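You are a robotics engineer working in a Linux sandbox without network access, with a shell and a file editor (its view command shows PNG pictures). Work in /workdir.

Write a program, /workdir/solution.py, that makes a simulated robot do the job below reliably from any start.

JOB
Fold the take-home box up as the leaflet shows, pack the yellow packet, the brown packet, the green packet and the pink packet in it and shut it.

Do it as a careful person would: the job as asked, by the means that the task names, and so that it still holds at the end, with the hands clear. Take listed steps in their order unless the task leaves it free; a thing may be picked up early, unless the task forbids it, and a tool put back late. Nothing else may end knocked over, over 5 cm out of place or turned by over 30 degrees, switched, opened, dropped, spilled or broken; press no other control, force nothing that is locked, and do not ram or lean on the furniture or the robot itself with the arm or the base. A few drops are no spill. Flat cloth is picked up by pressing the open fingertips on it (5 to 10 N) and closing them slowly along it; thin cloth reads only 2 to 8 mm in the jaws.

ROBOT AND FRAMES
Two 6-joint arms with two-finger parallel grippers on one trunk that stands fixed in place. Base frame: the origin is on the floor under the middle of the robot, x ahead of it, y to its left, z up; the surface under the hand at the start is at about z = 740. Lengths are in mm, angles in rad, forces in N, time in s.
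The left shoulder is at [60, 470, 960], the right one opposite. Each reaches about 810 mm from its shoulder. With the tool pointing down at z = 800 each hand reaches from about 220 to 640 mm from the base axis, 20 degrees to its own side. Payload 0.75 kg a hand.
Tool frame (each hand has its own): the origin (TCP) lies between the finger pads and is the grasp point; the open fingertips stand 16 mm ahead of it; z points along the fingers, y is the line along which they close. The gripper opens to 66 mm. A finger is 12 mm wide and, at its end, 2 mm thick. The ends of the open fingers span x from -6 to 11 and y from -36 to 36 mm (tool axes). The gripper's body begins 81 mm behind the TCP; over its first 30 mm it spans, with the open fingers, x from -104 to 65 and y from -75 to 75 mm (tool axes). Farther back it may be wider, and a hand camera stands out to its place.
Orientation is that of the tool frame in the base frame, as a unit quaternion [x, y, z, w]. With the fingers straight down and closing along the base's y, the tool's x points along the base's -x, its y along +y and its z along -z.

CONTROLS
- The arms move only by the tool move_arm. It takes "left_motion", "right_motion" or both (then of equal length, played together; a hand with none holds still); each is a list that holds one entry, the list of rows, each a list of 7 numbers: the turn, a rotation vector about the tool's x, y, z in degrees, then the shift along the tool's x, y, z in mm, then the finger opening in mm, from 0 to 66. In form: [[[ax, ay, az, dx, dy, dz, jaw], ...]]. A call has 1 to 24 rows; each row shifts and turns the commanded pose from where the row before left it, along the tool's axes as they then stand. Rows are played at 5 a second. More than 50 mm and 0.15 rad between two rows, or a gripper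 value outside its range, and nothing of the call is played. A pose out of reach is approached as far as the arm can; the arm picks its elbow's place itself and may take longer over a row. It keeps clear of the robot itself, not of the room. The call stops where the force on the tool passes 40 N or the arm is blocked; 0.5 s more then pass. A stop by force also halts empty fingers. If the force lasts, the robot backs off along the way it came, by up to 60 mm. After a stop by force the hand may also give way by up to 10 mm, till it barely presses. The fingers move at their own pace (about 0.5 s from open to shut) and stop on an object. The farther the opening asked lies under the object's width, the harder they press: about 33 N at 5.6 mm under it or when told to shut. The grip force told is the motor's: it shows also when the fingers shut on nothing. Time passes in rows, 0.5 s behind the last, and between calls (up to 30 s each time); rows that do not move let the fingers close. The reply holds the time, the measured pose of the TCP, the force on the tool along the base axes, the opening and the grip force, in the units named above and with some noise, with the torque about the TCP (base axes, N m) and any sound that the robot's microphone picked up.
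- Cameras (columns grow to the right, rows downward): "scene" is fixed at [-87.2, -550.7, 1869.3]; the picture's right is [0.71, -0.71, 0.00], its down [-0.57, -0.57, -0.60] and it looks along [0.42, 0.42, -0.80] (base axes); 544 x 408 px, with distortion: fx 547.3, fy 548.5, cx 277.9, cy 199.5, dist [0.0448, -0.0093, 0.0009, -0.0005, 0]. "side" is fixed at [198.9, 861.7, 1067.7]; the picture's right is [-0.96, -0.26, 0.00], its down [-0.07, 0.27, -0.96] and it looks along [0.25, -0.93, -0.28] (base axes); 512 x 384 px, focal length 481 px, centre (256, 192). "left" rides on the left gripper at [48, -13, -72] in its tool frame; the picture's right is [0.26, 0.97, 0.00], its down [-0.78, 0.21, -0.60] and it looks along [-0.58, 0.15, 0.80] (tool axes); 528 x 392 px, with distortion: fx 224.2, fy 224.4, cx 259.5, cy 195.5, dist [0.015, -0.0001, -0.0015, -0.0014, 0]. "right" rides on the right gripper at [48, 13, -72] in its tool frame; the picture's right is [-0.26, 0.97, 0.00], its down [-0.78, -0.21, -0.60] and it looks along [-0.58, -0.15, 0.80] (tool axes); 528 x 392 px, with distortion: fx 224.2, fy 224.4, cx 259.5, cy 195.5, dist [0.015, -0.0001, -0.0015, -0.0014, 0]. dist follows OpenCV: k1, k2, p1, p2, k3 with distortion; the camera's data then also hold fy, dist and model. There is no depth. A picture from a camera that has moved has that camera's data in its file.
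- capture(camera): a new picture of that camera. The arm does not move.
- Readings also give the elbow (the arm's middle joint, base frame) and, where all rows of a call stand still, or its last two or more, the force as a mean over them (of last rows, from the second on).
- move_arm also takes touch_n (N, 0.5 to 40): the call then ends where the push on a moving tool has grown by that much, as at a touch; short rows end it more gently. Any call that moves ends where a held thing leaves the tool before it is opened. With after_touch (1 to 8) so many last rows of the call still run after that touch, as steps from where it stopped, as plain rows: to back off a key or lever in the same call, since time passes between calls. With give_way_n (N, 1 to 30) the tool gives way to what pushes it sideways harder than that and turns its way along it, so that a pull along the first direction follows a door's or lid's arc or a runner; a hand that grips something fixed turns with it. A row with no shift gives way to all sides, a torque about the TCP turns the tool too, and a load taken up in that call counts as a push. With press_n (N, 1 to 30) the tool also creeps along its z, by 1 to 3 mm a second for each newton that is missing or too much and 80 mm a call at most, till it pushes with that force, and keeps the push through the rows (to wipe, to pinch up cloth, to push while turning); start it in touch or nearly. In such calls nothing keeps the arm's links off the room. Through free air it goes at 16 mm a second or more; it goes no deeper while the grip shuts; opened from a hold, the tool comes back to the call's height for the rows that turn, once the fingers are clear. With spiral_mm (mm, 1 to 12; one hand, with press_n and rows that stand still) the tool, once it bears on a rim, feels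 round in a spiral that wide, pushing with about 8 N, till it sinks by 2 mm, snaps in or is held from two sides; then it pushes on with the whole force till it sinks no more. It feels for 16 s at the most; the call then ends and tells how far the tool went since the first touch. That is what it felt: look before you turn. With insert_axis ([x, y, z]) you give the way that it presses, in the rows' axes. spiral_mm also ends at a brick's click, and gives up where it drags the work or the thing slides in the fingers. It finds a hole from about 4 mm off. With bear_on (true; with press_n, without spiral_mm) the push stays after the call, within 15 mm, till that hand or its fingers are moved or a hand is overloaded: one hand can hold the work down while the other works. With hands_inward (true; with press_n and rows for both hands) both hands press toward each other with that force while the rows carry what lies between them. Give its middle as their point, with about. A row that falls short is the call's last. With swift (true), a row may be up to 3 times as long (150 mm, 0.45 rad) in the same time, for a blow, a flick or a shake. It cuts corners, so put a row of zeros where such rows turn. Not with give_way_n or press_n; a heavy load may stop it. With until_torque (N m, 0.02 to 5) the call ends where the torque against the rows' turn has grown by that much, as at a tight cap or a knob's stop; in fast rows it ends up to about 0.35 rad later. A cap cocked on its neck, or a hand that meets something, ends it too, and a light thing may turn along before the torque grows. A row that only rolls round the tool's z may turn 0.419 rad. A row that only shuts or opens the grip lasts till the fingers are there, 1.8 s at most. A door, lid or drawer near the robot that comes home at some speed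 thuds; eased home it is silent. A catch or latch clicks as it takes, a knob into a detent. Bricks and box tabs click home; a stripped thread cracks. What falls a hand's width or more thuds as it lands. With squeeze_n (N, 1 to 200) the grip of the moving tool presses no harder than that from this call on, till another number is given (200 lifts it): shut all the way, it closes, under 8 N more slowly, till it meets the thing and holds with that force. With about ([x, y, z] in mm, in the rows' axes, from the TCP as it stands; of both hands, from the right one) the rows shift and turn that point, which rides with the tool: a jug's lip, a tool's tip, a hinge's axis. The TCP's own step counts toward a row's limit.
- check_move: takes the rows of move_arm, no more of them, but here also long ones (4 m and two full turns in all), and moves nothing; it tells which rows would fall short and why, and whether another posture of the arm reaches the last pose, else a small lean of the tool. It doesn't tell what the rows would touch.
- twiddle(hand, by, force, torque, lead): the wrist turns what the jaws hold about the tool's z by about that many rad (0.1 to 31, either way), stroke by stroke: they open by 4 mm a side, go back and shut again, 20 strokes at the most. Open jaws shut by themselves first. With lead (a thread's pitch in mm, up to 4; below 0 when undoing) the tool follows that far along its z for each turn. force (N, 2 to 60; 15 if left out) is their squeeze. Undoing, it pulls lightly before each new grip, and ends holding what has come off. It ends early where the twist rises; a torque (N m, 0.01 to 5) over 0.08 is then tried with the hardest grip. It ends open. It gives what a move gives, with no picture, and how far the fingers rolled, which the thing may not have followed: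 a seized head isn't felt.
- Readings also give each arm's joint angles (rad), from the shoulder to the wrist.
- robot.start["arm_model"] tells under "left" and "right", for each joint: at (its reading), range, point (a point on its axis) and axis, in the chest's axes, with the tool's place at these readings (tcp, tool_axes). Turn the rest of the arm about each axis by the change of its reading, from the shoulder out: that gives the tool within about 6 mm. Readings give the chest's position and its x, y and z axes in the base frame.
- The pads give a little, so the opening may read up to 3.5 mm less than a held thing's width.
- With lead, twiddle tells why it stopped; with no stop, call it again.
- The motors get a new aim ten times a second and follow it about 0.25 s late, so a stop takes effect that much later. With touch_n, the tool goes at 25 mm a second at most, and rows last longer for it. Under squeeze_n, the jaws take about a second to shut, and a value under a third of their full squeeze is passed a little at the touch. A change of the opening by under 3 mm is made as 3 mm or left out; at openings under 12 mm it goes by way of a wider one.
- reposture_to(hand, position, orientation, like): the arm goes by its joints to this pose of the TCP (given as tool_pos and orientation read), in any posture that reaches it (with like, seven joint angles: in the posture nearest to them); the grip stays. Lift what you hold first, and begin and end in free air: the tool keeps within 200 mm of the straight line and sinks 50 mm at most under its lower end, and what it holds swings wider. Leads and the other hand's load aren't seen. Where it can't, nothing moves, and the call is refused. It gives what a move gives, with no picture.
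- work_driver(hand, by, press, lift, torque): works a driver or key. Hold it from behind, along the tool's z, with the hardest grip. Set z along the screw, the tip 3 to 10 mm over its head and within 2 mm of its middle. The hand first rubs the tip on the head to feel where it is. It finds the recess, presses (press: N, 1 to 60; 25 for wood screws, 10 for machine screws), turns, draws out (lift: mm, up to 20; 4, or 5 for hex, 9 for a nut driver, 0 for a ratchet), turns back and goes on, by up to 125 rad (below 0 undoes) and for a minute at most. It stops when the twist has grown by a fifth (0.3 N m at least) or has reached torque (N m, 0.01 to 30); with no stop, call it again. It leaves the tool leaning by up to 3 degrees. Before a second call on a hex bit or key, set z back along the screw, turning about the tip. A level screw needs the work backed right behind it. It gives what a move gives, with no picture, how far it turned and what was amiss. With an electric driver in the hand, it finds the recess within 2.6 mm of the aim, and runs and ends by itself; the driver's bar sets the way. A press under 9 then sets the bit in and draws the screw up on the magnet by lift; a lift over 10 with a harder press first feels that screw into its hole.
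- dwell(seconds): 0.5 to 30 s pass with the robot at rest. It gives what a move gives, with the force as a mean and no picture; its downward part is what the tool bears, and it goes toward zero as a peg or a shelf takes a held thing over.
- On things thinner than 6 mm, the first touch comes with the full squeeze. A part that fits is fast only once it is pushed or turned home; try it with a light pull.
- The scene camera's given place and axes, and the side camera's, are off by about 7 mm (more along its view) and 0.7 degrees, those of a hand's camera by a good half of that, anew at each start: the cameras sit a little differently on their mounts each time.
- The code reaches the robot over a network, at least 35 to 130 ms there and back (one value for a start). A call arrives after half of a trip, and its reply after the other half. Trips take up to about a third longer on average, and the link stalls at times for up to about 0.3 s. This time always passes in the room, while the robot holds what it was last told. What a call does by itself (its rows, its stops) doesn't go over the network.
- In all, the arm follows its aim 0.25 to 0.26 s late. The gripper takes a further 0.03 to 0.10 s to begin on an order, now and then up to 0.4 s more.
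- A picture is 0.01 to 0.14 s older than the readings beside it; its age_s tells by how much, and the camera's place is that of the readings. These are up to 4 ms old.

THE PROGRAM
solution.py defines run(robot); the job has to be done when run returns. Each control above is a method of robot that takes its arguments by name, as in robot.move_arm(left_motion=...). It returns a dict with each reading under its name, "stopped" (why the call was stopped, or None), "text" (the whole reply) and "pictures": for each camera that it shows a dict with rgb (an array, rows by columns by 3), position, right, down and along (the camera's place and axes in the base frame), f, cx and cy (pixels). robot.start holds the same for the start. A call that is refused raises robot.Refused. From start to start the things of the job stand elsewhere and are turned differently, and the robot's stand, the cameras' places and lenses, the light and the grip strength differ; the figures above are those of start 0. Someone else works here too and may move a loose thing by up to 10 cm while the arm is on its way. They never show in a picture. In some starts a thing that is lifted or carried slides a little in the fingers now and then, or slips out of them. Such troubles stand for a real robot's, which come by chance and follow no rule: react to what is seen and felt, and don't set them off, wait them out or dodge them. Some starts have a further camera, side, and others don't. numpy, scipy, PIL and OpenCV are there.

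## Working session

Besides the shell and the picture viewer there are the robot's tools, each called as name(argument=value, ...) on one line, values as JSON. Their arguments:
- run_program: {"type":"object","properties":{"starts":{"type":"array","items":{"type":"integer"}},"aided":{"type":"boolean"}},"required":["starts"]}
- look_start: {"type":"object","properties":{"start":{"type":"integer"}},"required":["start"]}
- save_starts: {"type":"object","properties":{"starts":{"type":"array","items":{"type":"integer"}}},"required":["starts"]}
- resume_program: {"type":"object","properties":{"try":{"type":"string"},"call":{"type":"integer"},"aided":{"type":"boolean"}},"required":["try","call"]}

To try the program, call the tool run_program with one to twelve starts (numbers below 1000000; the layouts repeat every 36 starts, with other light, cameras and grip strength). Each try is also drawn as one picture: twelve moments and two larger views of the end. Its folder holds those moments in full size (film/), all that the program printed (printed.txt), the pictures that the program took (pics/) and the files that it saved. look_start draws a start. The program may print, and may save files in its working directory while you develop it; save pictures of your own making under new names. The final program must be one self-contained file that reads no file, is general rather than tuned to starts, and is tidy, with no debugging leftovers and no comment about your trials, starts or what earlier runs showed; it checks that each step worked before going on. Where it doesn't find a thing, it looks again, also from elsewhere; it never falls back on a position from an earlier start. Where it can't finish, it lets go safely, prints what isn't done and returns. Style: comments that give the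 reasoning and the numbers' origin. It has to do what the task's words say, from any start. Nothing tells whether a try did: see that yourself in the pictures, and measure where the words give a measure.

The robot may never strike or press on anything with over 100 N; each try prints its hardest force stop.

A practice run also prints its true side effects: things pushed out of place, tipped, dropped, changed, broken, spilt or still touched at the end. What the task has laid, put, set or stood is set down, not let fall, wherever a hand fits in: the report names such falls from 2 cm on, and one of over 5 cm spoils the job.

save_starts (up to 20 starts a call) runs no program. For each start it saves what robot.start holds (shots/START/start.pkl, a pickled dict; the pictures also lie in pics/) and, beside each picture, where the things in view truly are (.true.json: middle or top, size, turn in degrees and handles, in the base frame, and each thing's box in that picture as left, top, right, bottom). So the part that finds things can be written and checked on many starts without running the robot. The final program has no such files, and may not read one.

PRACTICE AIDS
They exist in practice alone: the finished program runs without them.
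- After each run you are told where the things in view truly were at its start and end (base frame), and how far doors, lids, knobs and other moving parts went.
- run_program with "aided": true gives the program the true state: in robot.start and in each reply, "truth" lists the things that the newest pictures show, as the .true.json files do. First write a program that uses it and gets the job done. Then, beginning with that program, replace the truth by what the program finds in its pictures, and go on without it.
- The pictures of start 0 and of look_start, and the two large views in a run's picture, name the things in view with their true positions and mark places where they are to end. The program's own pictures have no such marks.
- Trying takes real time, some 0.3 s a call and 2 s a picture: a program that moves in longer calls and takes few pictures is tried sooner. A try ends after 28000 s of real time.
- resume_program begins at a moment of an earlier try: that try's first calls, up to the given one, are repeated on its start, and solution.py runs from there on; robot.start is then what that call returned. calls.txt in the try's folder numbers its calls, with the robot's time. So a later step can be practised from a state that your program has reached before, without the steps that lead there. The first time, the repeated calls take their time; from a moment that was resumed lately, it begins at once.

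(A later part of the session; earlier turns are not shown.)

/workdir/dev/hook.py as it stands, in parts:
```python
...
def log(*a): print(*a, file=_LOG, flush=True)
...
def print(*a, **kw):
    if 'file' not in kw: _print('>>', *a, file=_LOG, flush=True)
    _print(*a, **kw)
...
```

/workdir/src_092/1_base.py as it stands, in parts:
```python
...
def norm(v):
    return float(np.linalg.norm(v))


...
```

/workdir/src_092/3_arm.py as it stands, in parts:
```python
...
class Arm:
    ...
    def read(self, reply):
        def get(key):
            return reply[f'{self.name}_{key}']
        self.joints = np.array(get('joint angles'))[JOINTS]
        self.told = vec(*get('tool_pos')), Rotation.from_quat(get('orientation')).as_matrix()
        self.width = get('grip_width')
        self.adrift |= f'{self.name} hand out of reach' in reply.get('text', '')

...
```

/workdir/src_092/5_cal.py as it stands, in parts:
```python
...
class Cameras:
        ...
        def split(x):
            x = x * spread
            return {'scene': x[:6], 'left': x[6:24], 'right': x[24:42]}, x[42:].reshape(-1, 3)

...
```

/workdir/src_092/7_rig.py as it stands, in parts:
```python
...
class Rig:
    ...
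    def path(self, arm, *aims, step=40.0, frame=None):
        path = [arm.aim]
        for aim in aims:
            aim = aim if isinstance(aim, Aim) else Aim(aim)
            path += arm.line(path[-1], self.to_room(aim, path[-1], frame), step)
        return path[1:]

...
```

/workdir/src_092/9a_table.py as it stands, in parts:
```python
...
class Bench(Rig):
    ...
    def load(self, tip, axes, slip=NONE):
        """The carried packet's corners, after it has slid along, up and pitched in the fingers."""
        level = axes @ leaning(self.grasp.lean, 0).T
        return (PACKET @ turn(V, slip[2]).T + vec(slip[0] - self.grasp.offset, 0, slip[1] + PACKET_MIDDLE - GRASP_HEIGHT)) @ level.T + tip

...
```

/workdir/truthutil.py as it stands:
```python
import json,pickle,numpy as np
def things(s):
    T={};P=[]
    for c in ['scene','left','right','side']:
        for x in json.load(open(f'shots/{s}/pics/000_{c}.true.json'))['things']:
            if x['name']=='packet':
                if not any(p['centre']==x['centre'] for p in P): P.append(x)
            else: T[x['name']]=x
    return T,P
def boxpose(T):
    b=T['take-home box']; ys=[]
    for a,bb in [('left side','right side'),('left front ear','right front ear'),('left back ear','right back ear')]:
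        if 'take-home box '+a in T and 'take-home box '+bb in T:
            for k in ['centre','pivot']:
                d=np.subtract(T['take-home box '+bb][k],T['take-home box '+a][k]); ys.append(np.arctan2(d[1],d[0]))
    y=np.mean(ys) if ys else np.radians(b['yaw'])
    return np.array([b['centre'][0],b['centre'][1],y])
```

```bash
cd /workdir && grep -l "joint [456]" runs/0[6-9]*/log.txt | while read f; do echo $f $(grep -c "joint [456]" $f); done; grep LOOK runs/094_start147/log.txt | cut -c1-70 | head -40; sed -n 1,75p src/9a_table.py
```

```text
runs/094_start147/log.txt 14
runs/094_start155/log.txt 40
  LOOK 72 q=0.83 cpu0.2 [367.7 63.6 -1.6] err[2.7 5.6 0.6]  
  LOOK 88 q=0.84 cpu0.2 [399.2 7.6 0.1] err[3.2 6.6 0.6]  
  LOOK 104 q=0.84 cpu0.1 [399.0 7.5 0.1] err[3.0 6.5 0.4]  
  LOOK 118 q=0.83 cpu0.2 [399.0 6.1 0.2] err[3.0 5.1 0.9] ns=36 
  LOOK 132 q=0.81 cpu0.5 [398.3 6.4 0.0] err[2.3 5.4 0.4] ns=92 nfe=-3
  LOOK 138 q=0.80 cpu0.6 [398.9 5.7 0.1] err[2.9 4.7 0.8] ns=92 nfe=-3
  LOOK 154 q=0.82 cpu0.2 [379.6 0.1 -0.4] err[3.6 5.1 0.7] ns=92 nfe=-
  LOOK 160 q=0.78 cpu0.1 [379.3 -0.2 -0.4] err[3.3 4.8 0.8] ns=92 nfe=
  LOOK 173 q=0.84 cpu0.2 [379.3 0.8 -0.3] err[3.3 5.8 0.9] ns=91 nfe=-
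  LOOK 187 q=0.82 cpu0.5 [378.7 1.0 -0.2] err[2.7 6.0 0.5] ns=92 nfe=-
  LOOK 194 q=0.82 cpu0.2 [379.6 0.5 -0.1] err[3.6 5.5 0.9] ns=90 nfe=-
  LOOK 207 q=0.78 cpu0.4 [379.8 0.5 -0.1] err[3.8 5.5 0.5] ns=91 nfe=-
  LOOK 219 q=0.79 cpu0.5 [379.3 0.3 0.2] err[3.3 5.3 0.8] ns=88 nfe=-3
  LOOK 227 q=0.82 cpu0.3 [380.0 -0.0 0.4] err[4.0 5.0 0.7] ns=89 nfe=-
  LOOK 240 q=0.79 cpu0.3 [378.5 0.5 -0.2] err[3.5 5.5 0.7] ns=89 nfe=-
  LOOK 252 q=0.74 cpu0.3 [377.7 0.9 -0.2] err[2.7 4.9 0.7] ns=90 nfe=8
  LOOK 259 q=0.76 cpu0.1 [379.0 0.9 -0.1] err[4.0 4.9 0.9] ns=88 nfe=8
  LOOK 272 q=0.80 cpu0.9 [378.6 2.0 -0.0] err[3.6 6.0 0.9] ns=89 nfe=8
  LOOK 279 q=0.78 cpu0.7 [378.6 2.6 0.1] err[3.6 5.6 0.7] ns=89 nfe=85
  LOOK 304 q=0.69 cpu1.7 [377.8 2.1 -0.3] err[2.8 6.1 0.6] ns=92 nfe=8
  LOOK 316 q=0.70 cpu0.2 [390.6 -74.3 -0.1] err[4.6 5.7 0.8] ns=90 nfe
  LOOK 322 q=0.70 cpu0.1 [390.2 -75.5 -0.1] err[4.2 5.5 0.8] ns=90 nfe
  LOOK 336 q=0.77 cpu1.3 [390.8 -76.4 -0.5] err[4.8 5.6 0.7] ns=90 nfe
  LOOK 349 q=0.77 cpu3.8 [389.6 -71.9 -0.4] err[3.6 10.1 0.9] ns=90 nf
  LOOK 361 q=0.83 cpu4.8 [390.5 -75.7 -0.5] err[4.5 6.3 0.8] ns=90 nfe
  LOOK 374 q=0.78 cpu3.9 [389.3 -73.0 -0.5] err[3.3 9.0 0.8] ns=90 nfe
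  LOOK 391 q=0.56 cpu20.3 [329.7 -150.5 -23.1] err[5.7 5.5 0.4] ns=90 
  LOOK 401 q=0.59 cpu0.2 [385.9 -72.3 0.0] err[4.9 6.7 0.6] ns=90 nfe=
  LOOK 408 q=0.43 cpu0.6 [385.2 -68.3 -0.7] err[4.2 10.7 -0.1] ns=90 n
  LOOK 418 q=0.60 cpu4.7 [387.1 -76.8 0.1] err[6.1 3.2 0.4] ns=90 nfe=
  LOOK 428 q=0.88 cpu4.4 [387.1 -74.0 0.4] err[6.1 6.0 1.0] ns=90 nfe=
  LOOK 434 q=0.79 cpu0.1 [386.6 -75.2 0.2] err[5.6 4.8 0.5] b=6 ns=90 
  LOOK 452 q=0.72 cpu0.2 [386.7 -78.7 0.2] err[5.7 5.3 0.9] b=6 ns=90 
  LOOK 471 q=0.74 cpu0.2 [387.3 -79.3 0.3] err[6.3 5.7 0.6] b=6 ns=90 
  LOOK 490 q=0.75 cpu0.2 [388.9 -79.4 0.2] err[5.9 5.6 0.9] b=6 ns=90 
  LOOK 509 q=0.71 cpu0.2 [389.2 -79.4 0.1] err[5.2 4.6 0.6] b=6 ns=90 
  LOOK 528 q=0.73 cpu0.2 [390.0 -79.3 0.2] err[6.0 5.7 0.9] b=5 ns=90 
  LOOK 547 q=0.71 cpu0.2 [389.9 -79.7 0.1] err[5.9 5.3 0.8] b=6 ns=90 
  LOOK 566 q=0.74 cpu0.2 [390.7 -79.6 0.2] err[5.7 5.4 0.8] b=5 ns=90 
  LOOK 585 q=0.74 cpu0.2 [390.9 -79.6 0.2] err[5.9 5.4 0.9] b=5 ns=90 


# --------------------------------------------------------------------------- getting ready

# Where the middle of the box's base is to lie. For the near side it is farther off, or the left
# hand would meet the robot's body. Both wrists reach all four ears only at the second place. For
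# the lid the box is pulled to the right, so that the right hand can hold the lid down.
SIDE_PLACE, TRAY_PLACE, LID_PLACE = vec(402, 0, 0), vec(378, 0, 0), vec(388, -74, 0)
FETCH_BEYOND = 100.0                # at a greater y the blank is too far off for the right hand
HUB = vec(490, -230)                # open table between the packets, the leaflet and the box
ABOVE_LID = 200.0                   # fingertips this high clear the open lid's wings with a packet
PRISED_AT = {'near side': vec(-135, 10, 0), 'near wing': vec(-121, 217, 0)}     # on their edges


class Bench(Rig):
    """The rig with what it knows of the table, and the handling of the packets."""

    def __init__(self, robot):
        super().__init__(robot)
        self.table = self.leaflet = None
        self.packets = {}           # the poses of those that lie on the table
        self.packed = []            # the colours of those in the box
        self.picker = self.right    # the left arm only fetches what lies beyond the right one
        self.carrying = None        # the colour of the packet in the hand,
        self.grasp = self.taken = None          # how it is held, and the aim at which it was taken

    def stand_by(self, *arms):
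        """Take hands up and aside, from where their cameras still watch the work."""
        aims = {self.left: viewing(leaning(35, 100), 380, 190, 380),
                self.right: viewing(leaning(30, -95), 420, -190, 330)}
        for arm in arms:
            self.rise(arm, 110)
        away = {arm: aims[arm] for arm in arms if norm(ROOM.world(aims[arm].tip) - arm.aim.tip) > 15}
        if away:
            self.fly(away, ROOM)

    def hover(self, arm, lean, v, distance):
        """Take a hand to where its camera sees a point of the box's middle line."""
        aim = viewing(leaning(lean, 90 if arm is self.left else -90), 0, v, distance)
        self.rise(arm, min(aim.tip[2], 75))
        if norm(self.box.world(aim.tip) - arm.aim.tip) > 8 or arm.jaw < OPEN:
            self.fly({arm: aim})

    def watch(self, arm, lean, v, distance, name=None):
        """Look at the box; from other places too, as long as the named crease stays in doubt."""
        for less, farther, higher in ((0, 0, 0), (15, 25, 50), (0, -35, 25)):
            self.hover(arm, lean - less, v + (farther if arm is self.left else -farther), distance + higher)
            self.look()
            if name not in self.doubts:
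                return

    def find_blank(self):
        """Search the table for the flat blank, from one place after another."""
        for y in (200, 50, 350, -80):
            self.fly({self.left: viewing(across(0, 0), 420, y, 400),
                      self.right: viewing(leaning(20, -90), 470, -300, 370)}, ROOM)
            views = self.capture('scene', 'left', 'right')
            for view in views[:2]:
                box = Box(430, y - 70, 0)
                search_place(box, view, 198, 48)
                self.cameras.places = [box.pose.copy()]
                if self.cameras.add(box, copy.copy(view), 2):
                    self.cameras.sightings.clear()
                    self.box = box
                    return views
        raise GiveUp("the flat box wasn't found")

    def calibrate(self, pairs, slack, views=()):
        """Sight the blank from pairs of aims (left, right), and solve for the calibration."""
        views = list(views)
        for left, right in pairs:
            aims = {arm: aim for arm, aim in ((self.left, left), (self.right, right)) if aim}
            self.fly(aims, ROOM)
            views += self.capture(*(arm.name for arm in aims))
        views += self.capture('scene')
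```

```bash
cd /workdir && grep -n "posture\|\.solve(" src/*.py; cat src/8_plan.py; sed -n 75,332p src/9a_table.py
```

```text
src/3_arm.py:87:            step = np.linalg.solve(slope.T @ slope + damping, slope.T @ error)
src/3_arm.py:91:            step = np.linalg.solve(slope.T @ slope + damping, slope.T @ error)
src/3_arm.py:97:    def posture(self, aim):
src/3_arm.py:103:        return self.solve(aim, np.clip(seed, *self.limits.T))
src/3_arm.py:115:        start, first, last = self.aim, self.wanted, self.posture(end)[0]
src/3_arm.py:142:            joints = self.solve(aim, joints)[0]
src/4_see.py:184:            step = np.linalg.solve(information + prior, slope.T @ (trust * offset) - prior @ moved)
src/8_plan.py:77:    joints, miss = arm.posture(aim)
src/9a_table.py:82:        self.box.pose = self.cameras.solve()
src/9b_fold.py:219:        sign = min((1, -1), key=lambda s: abs(arm.posture(self.to_room(at(angles.mean(), s), arm.aim))[0][5]))


# ---------------------------------------------------------------------------- planning grasps

GRASP_HEIGHT = 9.0                  # under the packet's middle: from its shoulders it would pop out
# The hand behind the fingers, from the robot's description and its pictures: for the finger
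# rail, the camera and the bulky camera mount, the middle and half sizes in the tool's axes,
# counted from the fingertips.
HAND_BLOCKS = np.array([[(0, 0, -110), (24, 75, 14)], [(48, 0, -92), (17, 29, 18)],
                        [(-64, 0, -138), (44, 23, 23)]])
HAND_CORNERS = (HAND_BLOCKS[:, None, 0] + HAND_BLOCKS[:, None, 1] * np.array(
    [(x, y, z) for x in (-1, 1) for y in (-1, 1) for z in (-1, 1)])).reshape(-1, 3)


def hand_gap(aim, points):
    """About how far the hand stays from the nearest of the points (in the room)."""
    local = (points - aim.tip) @ aim.axes
    x, out, up = local[:, 0], abs(local[:, 1]) - aim.jaw / 2, -local[:, 2]
    fingers = np.max([-up, up - 97, -6 - 0.4 * up - x, x - 5 - 0.25 * up, -out, out - 1.5 - 0.42 * up], axis=0)
    blocks = (abs(local[:, None] - HAND_BLOCKS[:, 0]) - HAND_BLOCKS[:, 1]).max(-1)
    table = (HAND_CORNERS @ aim.axes.T + aim.tip)[:, 2].min() - TABLE
    return min(fingers.min(initial=table), blocks.min(initial=table))


def packet_surface(pose):
    """A packet as an obstacle: a little slimmer than it is, as a finger may nudge its flank."""
    return Place(*pose).world([(x, y, z) for x in range(-68, 69, 8) for y, z in
                               ((-13, 10), (-11, 20), (-6, 24), (6, 24), (11, 20), (13, 10))])


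def box_rims(box):
    turns, shifts = box.frames()
    points = np.einsum('mij,mj->mi', turns[MARK_PANEL], MARK_AT) + shifts[MARK_PANEL]
    return points[points[:, 2] > TABLE + 8]


# How a packet is taken: the hand's lean along it, the jaws' skew to it and their tilt about it
# (shutting turns the packet square), how far from its middle, towards the hand, and the opening.
Grasp = namedtuple('Grasp', 'lean skew tilt offset opening')


def awkwardness(grasp):
    """How many mm of room for the fingers it is worth giving up to avoid such a grasp."""
    return (grasp.lean / 4 + abs(grasp.skew) + 2 * abs(grasp.tilt) + 1.5 * grasp.offset + 54 - grasp.opening) / 8


GRASPS = sorted(itertools.starmap(Grasp, itertools.product(
    (10, 20, 30, 38, 45), (0, -12, 12, -24, 24, -34, 34), (0, -14, 14), (0, 24), (54, 41))), key=awkwardness)


def grasp_aim(pose, end, grasp, jaw, floor=0.0):
    """The aim (in the room) at a packet, with the hand leaning to the one or the other end."""
    place = Place(*pose[:2], pose[2] + end)
    return Aim(place.world(vec(grasp.offset, 0, floor + GRASP_HEIGHT)),
               place.axes @ turn(U, grasp.tilt) @ leaning(grasp.lean, grasp.skew), jaw)


def descent_gap(aim, obstacles):
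    near = obstacles[np.linalg.norm(obstacles - aim.tip, axis=1) < 280]
    return min(hand_gap(aim._replace(tip=aim.tip + UP * h), near) for h in (0, 15, 40, 80))


def roll(arm, aim):
    """About how far the wrist is turned from the middle of its range."""
    return wrap(heading(aim.axes[:, 1]) - 90 - heading(aim.tip - arm.pivot[0]))


def stretch(arm, aim):
    """How far out from the shoulder the wrist is, which lies 216 mm behind the fingertips."""
    return norm((aim.tip - 216 * aim.axes[:, 2] - arm.pivot[0])[:2])


def can_reach(arm, aim):
    """Whether the arm gets to the aim with some play left in its joints."""
    if stretch(arm, aim) > 600:         # beyond this the shoulder is at its stop
        return False
    joints, miss = arm.posture(aim)
    return miss < 1 and joints[4] > 0.12 and abs(joints[5]) < 2.95


def ways_to_take(arm, pose, obstacles, plain=False):
    """For each lean the best grasp and its aim, the best of them first. 8 mm are room enough."""
    best = {}
    for grasp, end in itertools.product(GRASPS, (0, 180)):
        needed = best.get(grasp.lean, (-99,))[0] + awkwardness(grasp) + 0.01
        if needed > 8 or plain and (grasp.offset or grasp.tilt or abs(grasp.skew) > 24 or grasp.lean > 38):
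            continue
        aim = grasp_aim(pose, end, grasp, grasp.opening + abs(grasp.skew) / 3)
        gap = min(descent_gap(aim, obstacles), 8)
        worth = gap - max(stretch(arm, aim) - 555, 0) / 15      # stretched, the arm is less steady
        if gap > 1 and worth > needed and can_reach(arm, aim):
            best[grasp.lean] = worth - awkwardness(grasp), grasp, aim
    return [way[1:] for way in sorted(best.values(), key=lambda way: -way[0])]


def way_to_put(arm, grasp, take, pose, obstacles, floor=0.0):
    """The aim at which a packet that was taken so is set down with the least turning, or None."""
    aims = [grasp_aim(pose, end, grasp._replace(skew=0, tilt=0), 37.0, floor) for end in (0, 180)]
    # In the box a finger may brush a wall, which gives way. The left hand has to lean more there.
    least = {'right': -4, 'left': -6}[arm.name] if floor else 1
    for aim in sorted(aims, key=lambda aim: abs(roll(arm, aim) - roll(arm, take))):
        if descent_gap(aim, obstacles) > least and can_reach(arm, aim):
            return aim
    return None


class Plan:
    """The free room on the table, as a map of distances from what is in the way."""
    CELL = 4.0
    CORNER = vec(150, -520)

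    def __init__(self, shapes):
        free = np.ones((200, 200), np.uint8)
        for shape in shapes:
            cells = (np.asarray(shape)[:, :2] - self.CORNER) / self.CELL
            cv2.fillConvexPoly(free, cv2.convexHull(np.int32(np.round(cells))), 0)
        self.distance = np.minimum(cv2.distanceTransform(free, cv2.DIST_L2, 5), 999) * self.CELL

    def room(self, poses, half=58.0):
        """For packets at these poses, the gap between so much of their length and anything else."""
        poses = np.atleast_2d(poses)
        yaw = np.radians(poses[:, 2])
        spine = poses[:, None, :2] + np.linspace(-half, half, 7)[:, None] * np.c_[np.cos(yaw), np.sin(yaw)][:, None]
        return sample(self.distance, (spine - self.CORNER) / self.CELL).min(1) - 17


def rectangle(place, u0, u1, v0, v1):
    return place.world([(u, v, 0) for u in (u0, u1) for v in (v0, v1)])


def work_space(*poses):
    """What has to be free of packets: the blank's way through these poses, and room for the
    hands at the last one."""
    way = [Box(*(a + (b - a) * t)).outlines() for a, b in zip(poses, poses[1:]) for t in np.linspace(0, 1, 6)]
    swept = [np.vstack(pair) for a, b in zip(way, way[1:]) for pair in zip(a, b)]
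    return swept + [rectangle(Place(*poses[-1]), *room)
                    for room in ((-158, 158, -135, 340), (-90, 110, -165, 0), (-25, 25, -200, 0))]


def halfway(pose, goal):
    """Where the left hand leaves a blank that it has fetched into the right one's reach: hardly
    turned, and with its middle (at v = 68) in line with the goal."""
    return vec(goal[0] + 68 * np.sin(np.radians(pose[2])), min(pose[1], goal[1] + 70), pose[2])


def parking_places(shapes, movers, others, table, leaflet, shoulder):
    """Poses in which the first of the packets to be moved lies on the table, out of the way, and
    leaves places for the later ones. The handiest come first."""
    near, end = table
    off_table = Plan([rectangle(ROOM, 0, near + 2, -600, 600), rectangle(ROOM, 0, 1000, -600, end + 2)])
    fixed = Plan(shapes + [rectangle(Place(*leaflet), -10, 400, -LEAFLET_HALF - 10, LEAFLET_HALF + 10)])
    poses = np.array(list(itertools.product(range(220, 720, 8), range(-430, 200, 6), range(0, 180, 15))), float)
    # Each gap should be roomy, and has to be above nothing. A crimped end may overhang.
    gaps = np.array([fixed.room(poses), off_table.room(poses, 36), off_table.room(poses) + 22])
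    # The hand reaches farther where it can lean back along the packet.
    out = poses[:, :2] - shoulder[:2]
    spare = 560 + 115 * np.cos(np.radians(heading(out.T) - poses[:, 2])) ** 2 - np.linalg.norm(out, axis=1)
    fit = (gaps > 0).all(0) & (spare > 0)
    poses = poses[fit]
    plain_cost = (np.maximum([[12], [12], [34]] - gaps, 0).sum(0) + 0.1 * np.maximum(40 - spare, 0))[fit]

    def options(source, lying, count):
        packets = Plan([packet_points(pose) for pose in lying])
        their_fingers = Plan([rectangle(Place(*pose), -14, 14, -30, 30) for pose in lying])
        gaps = np.array([packets.room(poses) - 3, packets.room(poses, 12) - 15, their_fingers.room(poses)])
        cost = plain_cost + np.maximum(12 - gaps, 0).sum(0) + 0.01 * np.linalg.norm((poses - source)[:, :2], axis=1)
        cost[(gaps <= 0).any(0)] = np.inf
        for _ in range(count):      # the best ones that differ clearly
            if not np.isfinite(cost).any():
                return
            yield cost.min(), (pose := poses[cost.argmin()])
            cost[np.linalg.norm((poses - pose)[:, :2], axis=1) + abs(wrap(poses[:, 2] - pose[2], 180)) < 32] = np.inf

    plans = [(0.0, [])]
    for k, source in enumerate(movers):
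        plans = sorted(((cost + more, placed + [pose]) for cost, placed in plans
                        for more, pose in options(source, placed + movers[k + 1:] + others, 8 if k else 50)),
                       key=lambda plan: plan[0])[:50]
    return [vec(*pose) for pose in dict.fromkeys(tuple(placed[0]) for _, placed in plans)]
        views += self.capture('scene')
        fitted = [view.camera for view in views if self.cameras.add(self.box, view, slack)]
        for arm in (self.left, self.right):
            if fitted.count(arm.name) < 2:
                raise Trouble(f"the {arm.name} hand's camera didn't see the flat box well")
            if arm.name not in self.cameras.corners:
                self.cameras.find_fingertips([view for view in views if view.camera == arm.name])
        self.box.pose = self.cameras.solve()
        for view in views:
            self.cameras.locate(view)
        return views

    def survey(self):
        """Find the blank, calibrate on it, and find the table's edges, the leaflet and the packets."""
        views = self.find_blank()
        x, y = min(self.box.pose[0], 450), self.box.pose[1]
        views = self.calibrate(
            [(viewing(leaning(30, 100), x, y + 90, 310), viewing(across(0, 5), 430, min(y - 200, -150), 360)),
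             (viewing(across(-15, 12), x, y + 140, 290), viewing(leaning(35, -100), x, y - 70, 310)),
             (viewing(leaning(10, 70), x, y + 200, 300), viewing(across(18, 12), x, y - 80, 290))], 11, views)
        self.table = find_table(views, self.box)
        self.leaflet = find_leaflet(views, self.box)
        self.spot_packets(views)

    def spot_packets(self, views, least=20):
        """Note the packets that are seen anew, or clearly seen to lie at least so far off."""
        for colour in COLOURS:
            if colour not in self.packed and colour != self.carrying:
                known = self.packets.get(colour)
                pose, share = find_packet(colour, views, known)
                if share > 0.4 if known is None else share > 0.6 and apart(pose, known) > least:
                    self.packets[colour] = pose

    def look(self):
        super().look()
        self.spot_packets(self.views)

    def snags(self, pose, name, margin=0):
        """Whether the fingertip that is to prise a flap up would catch on the table's edge instead.
        It lands up to 14 mm from the flap, and blur makes the table seem up to 7 mm wider."""
        return -21 - margin < self.table[0] - Place(*pose).world(PRISED_AT[name])[0] < 5 + margin

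    def fitting(self, place, name):
        """The first place from this one on at which the flap can be prised up."""
        return next(place + U * x for x in itertools.count() if not self.snags(place + U * x, name, 8))

    def obstacles(self, *but):
        others = [packet_surface(pose) for colour, pose in self.packets.items() if colour not in but]
        return np.vstack([leaflet_points(self.leaflet, range(0, 300, 15), 30), box_rims(self.box), *others])

    def travel(self, goal):
        """Take the picking hand to an aim in the room. If things stand between, the right hand
        goes round by the hub, and the left one, which comes from behind the lid, over the top."""
        arm, obstacles = self.picker, self.obstacles(self.carrying)
        tall = obstacles[obstacles[:, 2] > min(arm.aim.tip[2], goal.tip[2]) - 18]

        def gap(aim):
            swept = np.linalg.norm((tall - aim.tip)[:, :2], axis=1).min() - 70 if self.carrying else 99
            return min(hand_gap(aim, obstacles), swept)

        def lead(path, **options):
            # A turning hand tilts the packet, whose low end has to keep its height all the same.
            dips = [max(aim.tip[2] - self.load(*aim[:2])[:, 2].min() - GRASP_HEIGHT - 1, 0) if self.carrying else 0 for aim in path]
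            self.play({arm: [aim._replace(tip=aim.tip + UP * dip) for aim, dip in zip(path, dips)]}, **options)

        path = arm.swing(goal)
        if min(map(gap, path)) < min(15, gap(arm.aim) - 2, gap(goal) - 2):
            level = max(arm.aim.tip[2], goal.tip[2])
            first, second = (vec(*HUB, level) if arm is self.right else vec(*aim.tip[:2], max(level, TABLE + ABOVE_LID))
                             for aim in (arm.aim, goal))
            lead(arm.line(arm.aim, arm.aim._replace(tip=first), 40), still=0)
            lead(arm.swing(goal._replace(tip=second)), still=0)
            path = arm.line(arm.aim, goal, 40)
        lead(path, learn=True)

    def load(self, tip, axes, slip=NONE):
        """The carried packet's corners, after it has slid along, up and pitched in the fingers."""
        level = axes @ leaning(self.grasp.lean, 0).T
        return (PACKET @ turn(V, slip[2]).T + vec(slip[0] - self.grasp.offset, 0, slip[1] + PACKET_MIDDLE - GRASP_HEIGHT)) @ level.T + tip

    def seek_packet(self, colour):
        """Look for a packet all over the table."""
        self.packets.pop(colour, None)
        self.stand_by(self.left, self.right)
        for aim in (None, viewing(leaning(20, -90), 450, -300, 370), viewing(across(0, 15), 560, -150, 370),
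                    viewing(leaning(30, -130), 540, -20, 340), viewing(across(0, 0), 330, -200, 370)):
            if aim:
                self.fly({self.right: aim}, ROOM)
            self.spot_packets(self.capture('right', 'left', 'scene'))
            if colour in self.packets:
                return
        raise GiveUp(f"the {colour} packet wasn't found")

    def pick(self, arm, colour, choose):
        """Pick a packet up. choose(pose) plans that: it gives the grasp and the aims for taking
        and for putting, or None. Returns the aim for putting, if there was such a plan."""
        self.picker = arm
        # The packet is looked at from nearer and nearer, since it may be moved meanwhile.
        backs = [70, 0]
        for _ in range(7):
            plan = choose(self.packets[colour])
            if not plan:
                return None
            self.grasp, take, put = plan
            if not backs:
                break
            if arm is self.left:
                self.stand_by(self.right)
            self.rise(arm, 63 if norm((take.tip - arm.aim.tip)[:2]) < 60 else 110)
            self.travel(take._replace(tip=take.tip + UP * 50 - take.axes[:, 2] * backs[0], jaw=OPEN))
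            views = self.capture(arm.name)
            pose, share = find_packet(colour, views, self.packets[colour])
            off = apart(pose, self.packets[colour])
            self.spot_packets(views, 0)     # the fingers have to pass between it and its neighbours
            if share < (0.2 if off < 15 else 0.4):
                self.seek_packet(colour)
                backs = [70, 0]
            else:
                self.packets[colour] = pose
                backs = backs[1:] if off < 15 else [70, 0]
        else:
            raise Trouble(f"the {colour} packet doesn't keep still")
        self.travel(take._replace(tip=take.tip + UP * 30))
        self.play({arm: arm.line(arm.aim, take, 12)})
        # 5 N hold the 16 g packet safely and stay under what dents or cracks food.
        self.grip(arm, 0, still=5, squeeze_n=5)
        self.carrying, self.taken = colour, take._replace(jaw=0.0)
        self.check_grip()
        return put._replace(jaw=0.0)

    def bring(self, put):
        """Carry the packet to above an aim: over other packets and, once it stands, the tray."""
        height = 74 if self.box['front wall'] > 5 else 48
        self.rise(self.picker, height)
        self.check_grip()
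        self.travel(put._replace(tip=vec(*put.tip[:2], TABLE + height)))
        self.check_grip()

    def set_down(self, put):
        """Lower the packet, allowing for how far it has slid along between the fingers."""
        arm, colour = self.picker, self.carrying
        view, = self.capture(arm.name)
        slip, share = fit_outline(lambda x: self.load(*arm.pose(), x), NONE, vec(4, 3, 6),
                                  [Outline(view, packet_votes(view, colour))])
        along = put.axes @ leaning(self.grasp.lean, 0)[0]
        lowest = put._replace(tip=put.tip + UP - along * slip[0] * (share[0] > 0.5))
        self.play({arm: arm.line(arm.aim, lowest._replace(tip=lowest.tip + UP * 30), 20)}, learn=True)
        self.play({arm: arm.line(arm.aim, lowest, 8)})
        self.check_grip()
        self.let_go()
        self.packets[colour] = vec(*(put.tip - along * self.grasp.offset)[:2], heading(along))

    def has_packet(self):
        return self.carrying and self.picker.width > 18     # rolled on its side, it is 24 mm wide

    def check_grip(self):
        if not self.has_packet():
            raise Trouble(f'the {self.carrying} packet is not in the hand')

    def let_go(self):
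        """Open just enough to free the packet, as its neighbours may lie close, and lift the hand."""
        arm = self.picker
        self.grip(arm, arm.width + 7, still=3, squeeze_n=200)
        self.carrying = None
        self.rise(arm, 80 if arm is self.right else ABOVE_LID)

    def park(self, arm, colours, shapes, needed):
        """Move one of these packets to a place outside the given shapes from which it can be
        packed; as long as needed(pose) says so, since someone else may move it first. False if
        this arm has no way to."""
        def choose(pose):
            obstacles = self.obstacles(colour)
            takes = ways_to_take(arm, pose, obstacles) if colour not in colours or needed(pose) else []
            for place, (grasp, take) in itertools.product(places, takes):
                put = way_to_put(arm, grasp, take, place, obstacles)
                if put:
                    return grasp, take, put
            return None

        if not any(ways_to_take(arm, self.packets[c], self.obstacles(*COLOURS)) for c in colours):
            return False
        # On a tight table it may take another order, or another packet has to make room first.
        # Failing that, any one that can be moved is.
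        orders = [colours[k:] + colours[:k] for k in range(len(colours))]
        orders += [[c, *colours] for c in self.packets if c not in colours] + [[c] for c in colours]
        for order in orders:
            colour = order[0]
            places = parking_places(shapes, [self.packets[c] for c in order],
                                    [pose for c, pose in self.packets.items() if c not in order],
                                    self.table, self.leaflet, arm.pivot[0])
            if choose(self.packets[colour]):
                break
        else:
            return False
        self.stand_by(self.left)
        put = self.pick(arm, colour, choose)
        if put:
            self.bring(put)
            self.set_down(put)
        return True

    def clear_away(self, colours, shapes, needed):
        if not any(self.park(arm, colours, shapes, needed) for arm in (self.right, self.left)):
            raise Trouble(f'no way to move the {colours[0]} packet aside')

    def drag(self, goal):
        """Slide the blank under the shut fingertips, which grip card (0.55) better than it grips
        the table (0.45). It takes two hands, far apart, to turn it."""
        leans = {self.left: leaning(28, 105), self.right: leaning(35, -115)}
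        self.stand_by(self.right)
        self.watch(self.left, 30, 60, 240)
        start, obstacles = self.box.pose, self.obstacles()

        def stroke(arm, spots, end):
            for v in spots:
                first, last = (Aim(Place(*pose).world(V * v), leans[arm], 0) for pose in (start, end))
                if (descent_gap(first, obstacles) > 6 and first.tip[0] > self.table[0] + 20
                        and can_reach(arm, first) and can_reach(arm, last)):
                    return v, last.tip
            return None

        end = goal + UP * 0.15 * (goal - start)     # the fingertips creep, by about that much of a turn
        strokes = {self.left: stroke(self.left, (230, 190, 150), end),
                   self.right: stroke(self.right, (-108, -60, -20), end)}
        if start[1] > FETCH_BEYOND or not all(strokes.values()):
            end = halfway(start, goal)      # pulled from ahead of its middle, it trails truly
            strokes = {self.left: stroke(self.left, (-40, 0, 40, 80), end)}
        if not all(strokes.values()):
            raise GiveUp('the box lies out of reach')
        forces = {}
        for arm, (v, tip) in strokes.items():
            # Pushed away from its shoulder, a hand digs in by itself.
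            outward = (tip - self.box.world(V * v)) @ unit((tip - arm.pivot[0]) * [1, 1, 0])
            forces[arm] = np.interp(outward, [0, 20], [15, 9])
            self.hold(arm, 0, v, self.box.axes.T @ leans[arm], forces[arm])
            arm.holding = False
        self.box.pose = end.copy()
        for part in range(3):       # the later parts make up for what the soft arms lag
            ways = {arm: (tip - arm.pose()[0]) * [1, 1, 0] for arm, (_, tip) in strokes.items()}
            longest = max(map(norm, ways.values()))
            if longest < 4:
                break
            steps = np.linspace(0, 1, int(longest / 8) + 2)
            self.play({arm: [arm.aim._replace(tip=arm.aim.tip + way * t,
                                              push=arm.aim.push + 0.3 * forces[arm] * unit(way) * (part == 0))
                             for t in steps] for arm, way in ways.items()}, still=2)
        self.play({arm: self.raised(arm, 75) for arm in strokes}, still=0)
        self.stand_by(self.right)
        self.watch(self.left, 30, 60, 240)

    def fine_calibration(self):
        """Sight the blank once more from close by, with the wrists turned as in the work."""
        x, y = self.box.pose[:2]
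        self.cameras.places.append(self.box.pose.copy())
        self.rise(self.right, 110)
        self.calibrate([(viewing(across(-12, 15), x, y + 230, 210), viewing(leaning(35, -90), x, y - 20, 200)),
                        (viewing(leaning(5, 45), x, y + 170, 220), viewing(across(12, 10), x, y - 70, 200)),
                        (viewing(leaning(30, 90), x, y + 80, 200), viewing(leaning(5, -40), x, y - 140, 230))], 2)
```

```bash
cd /workdir && python3 - <<'E'
from lib import *
import re,collections
C=collections.defaultdict(list)
for f in sorted(glob.glob('runs/0[89]*/log.txt')):
    if '094_start147' in f or '094_start155' in f: continue
    L=open(f).read().split('\n')
    for i,l in enumerate(L):
        m=re.search(r'(left|right) hand out of reach',l)
        if m and l.startswith('     !!'):
            n=L[i+1]; d=re.search(m[1][0].upper()+r'\[[^\]]*\]d\[([^\]]*)\]',n)
            why=re.search(r'\(row \d+: ([^;(]*)',l)
            C[(n.split()[2] if len(n.split())>2 else '',m[1],why and why[1][:30])].append(round(norm(np.array(d[1].split(),float))) if d else None)
for k,v in C.items(): print(k,v[:30])
J=collections.defaultdict(list)
for run in sorted(glob.glob('runs/0[789]*')):
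    if '094_start147' in run or '094_start155' in run or not os.path.exists(run+'/free.pkl') or not os.path.exists(run+'/log.txt'): continue
    F=pickle.load(open(run+'/free.pkl','rb'))
    L={int(l.split()[0]):l.split()[2].split(':')[0] for l in open(run+'/log.txt') if l.startswith('   ') and l.split()[0].isdigit()}
    for f in F: J[L.get(f['n']),f['arm']].append(f['joints'][3:])
for k,v in J.items(): v=np.array(v); print(k,len(v),v.min(0),v.max(0))
E
```

```text
(None, 'left') 64 [-0.    1.16  0.72] [0.67 1.6  1.67]
(None, 'right') 63 [0.34 1.43 1.64] [0.37 1.44 1.66]
('calibrate', 'left') 384 [-0.03  0.46 -0.21] [0.78 1.35 2.06]
('calibrate', 'right') 384 [-0.12  0.58  0.76] [0.9  1.42 2.51]
('stand_by', 'left') 212 [0.56 1.09 1.55] [0.74 1.21 1.78]
('travel', 'right') 1591 [-1.42  0.19 -2.96] [1.12 1.9  2.97]
('set_down', 'right') 372 [-1.51  0.17 -2.94] [1.3  1.77 2.98]
('stand_by', 'right') 415 [0.45 0.97 1.59] [0.69 1.15 1.79]
('watch', 'left') 364 [0.16 0.4  1.01] [1.14 1.27 2.58]
('hold', 'left') 608 [0.39 0.27 0.77] [1.63 0.85 2.35]
('hold', 'right') 920 [0.18 0.14 1.31] [1.53 0.93 2.89]
('raise_flap', 'left') 168 [0.83 0.68 1.03] [1.07 0.97 1.55]
('prise', 'left') 700 [-0.06  0.19  0.46] [0.78 1.21 2.78]
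('bend', 'left') 580 [-0.06  0.17  0.48] [0.81 1.15 2.74]
('fold_ear', 'left') 248 [-0.14  0.73 -1.28] [0.11 1.46 3.04]
('watch', 'right') 247 [0.15 0.64 1.61] [0.73 1.14 2.28]
('fold_ear', 'right') 250 [-0.17  0.67 -1.25] [0.12 1.5  3.  ]
('prise', 'right') 104 [-0.08  0.47  0.65] [0.12 0.8  0.87]
('raise_front', 'right') 102 [-0.14  0.22  0.69] [0.08 0.53 1.  ]
('roll_front', 'right') 122 [ 1.2   0.43 -1.12] [ 1.86  0.65 -0.34]
('fold_front', 'right') 4 [-0.22  0.95  0.99] [-0.1   1.06  1.09]
('shift', 'right') 106 [-0.3   0.64  0.94] [-0.12  1.01  1.18]
('raise_lid', 'left') 78 [ 0.98  0.35 -1.06] [ 1.58  0.55 -0.28]
('get_behind_lid', 'left') 216 [0.71 0.66 0.55] [1.42 1.26 1.78]
('shut_lid', 'right') 204 [-0.03  0.66  0.61] [1.13 0.93 1.52]
('shut_lid', 'left') 51 [0.11 0.78 2.22] [0.29 0.9  2.46]
('<module>', 'left') 47 [-0.69  0.61 -0.07] [0.64 1.66 3.03]
('<module>', 'right') 47 [-0.63  0.65 -0.02] [0.61 1.8  3.01]
('hover', 'left') 1191 [0.17 0.41 1.02] [1.12 1.28 2.52]
('hover', 'right') 629 [0.11 0.63 1.57] [0.78 1.15 2.25]
('trial', 'left') 56 [0.35 0.21 1.75] [0.59 0.36 2.11]
('travel', 'left') 4 [0.64 0.71 1.71] [0.71 1.11 2.05]
('set_down', 'left') 1 [0.69 0.68 1.99] [0.69 0.68 1.99]
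('lay_lid_back', 'left') 17 [-0.23  0.79  0.82] [-0.08  1.31  0.99]
('exp', 'left') 2 [ 1.45  0.69 -1.28] [ 1.68  0.69 -0.99]
('pull_lid', 'left') 52 [ 0.51  0.11 -1.67] [2.17 0.7  0.32]
('find_blank', 'left') 3 [-0.02  1.58  0.74] [-0.01  1.58  0.75]
('find_blank', 'right') 3 [0.35 1.43 1.66] [0.35 1.43 1.66]
```

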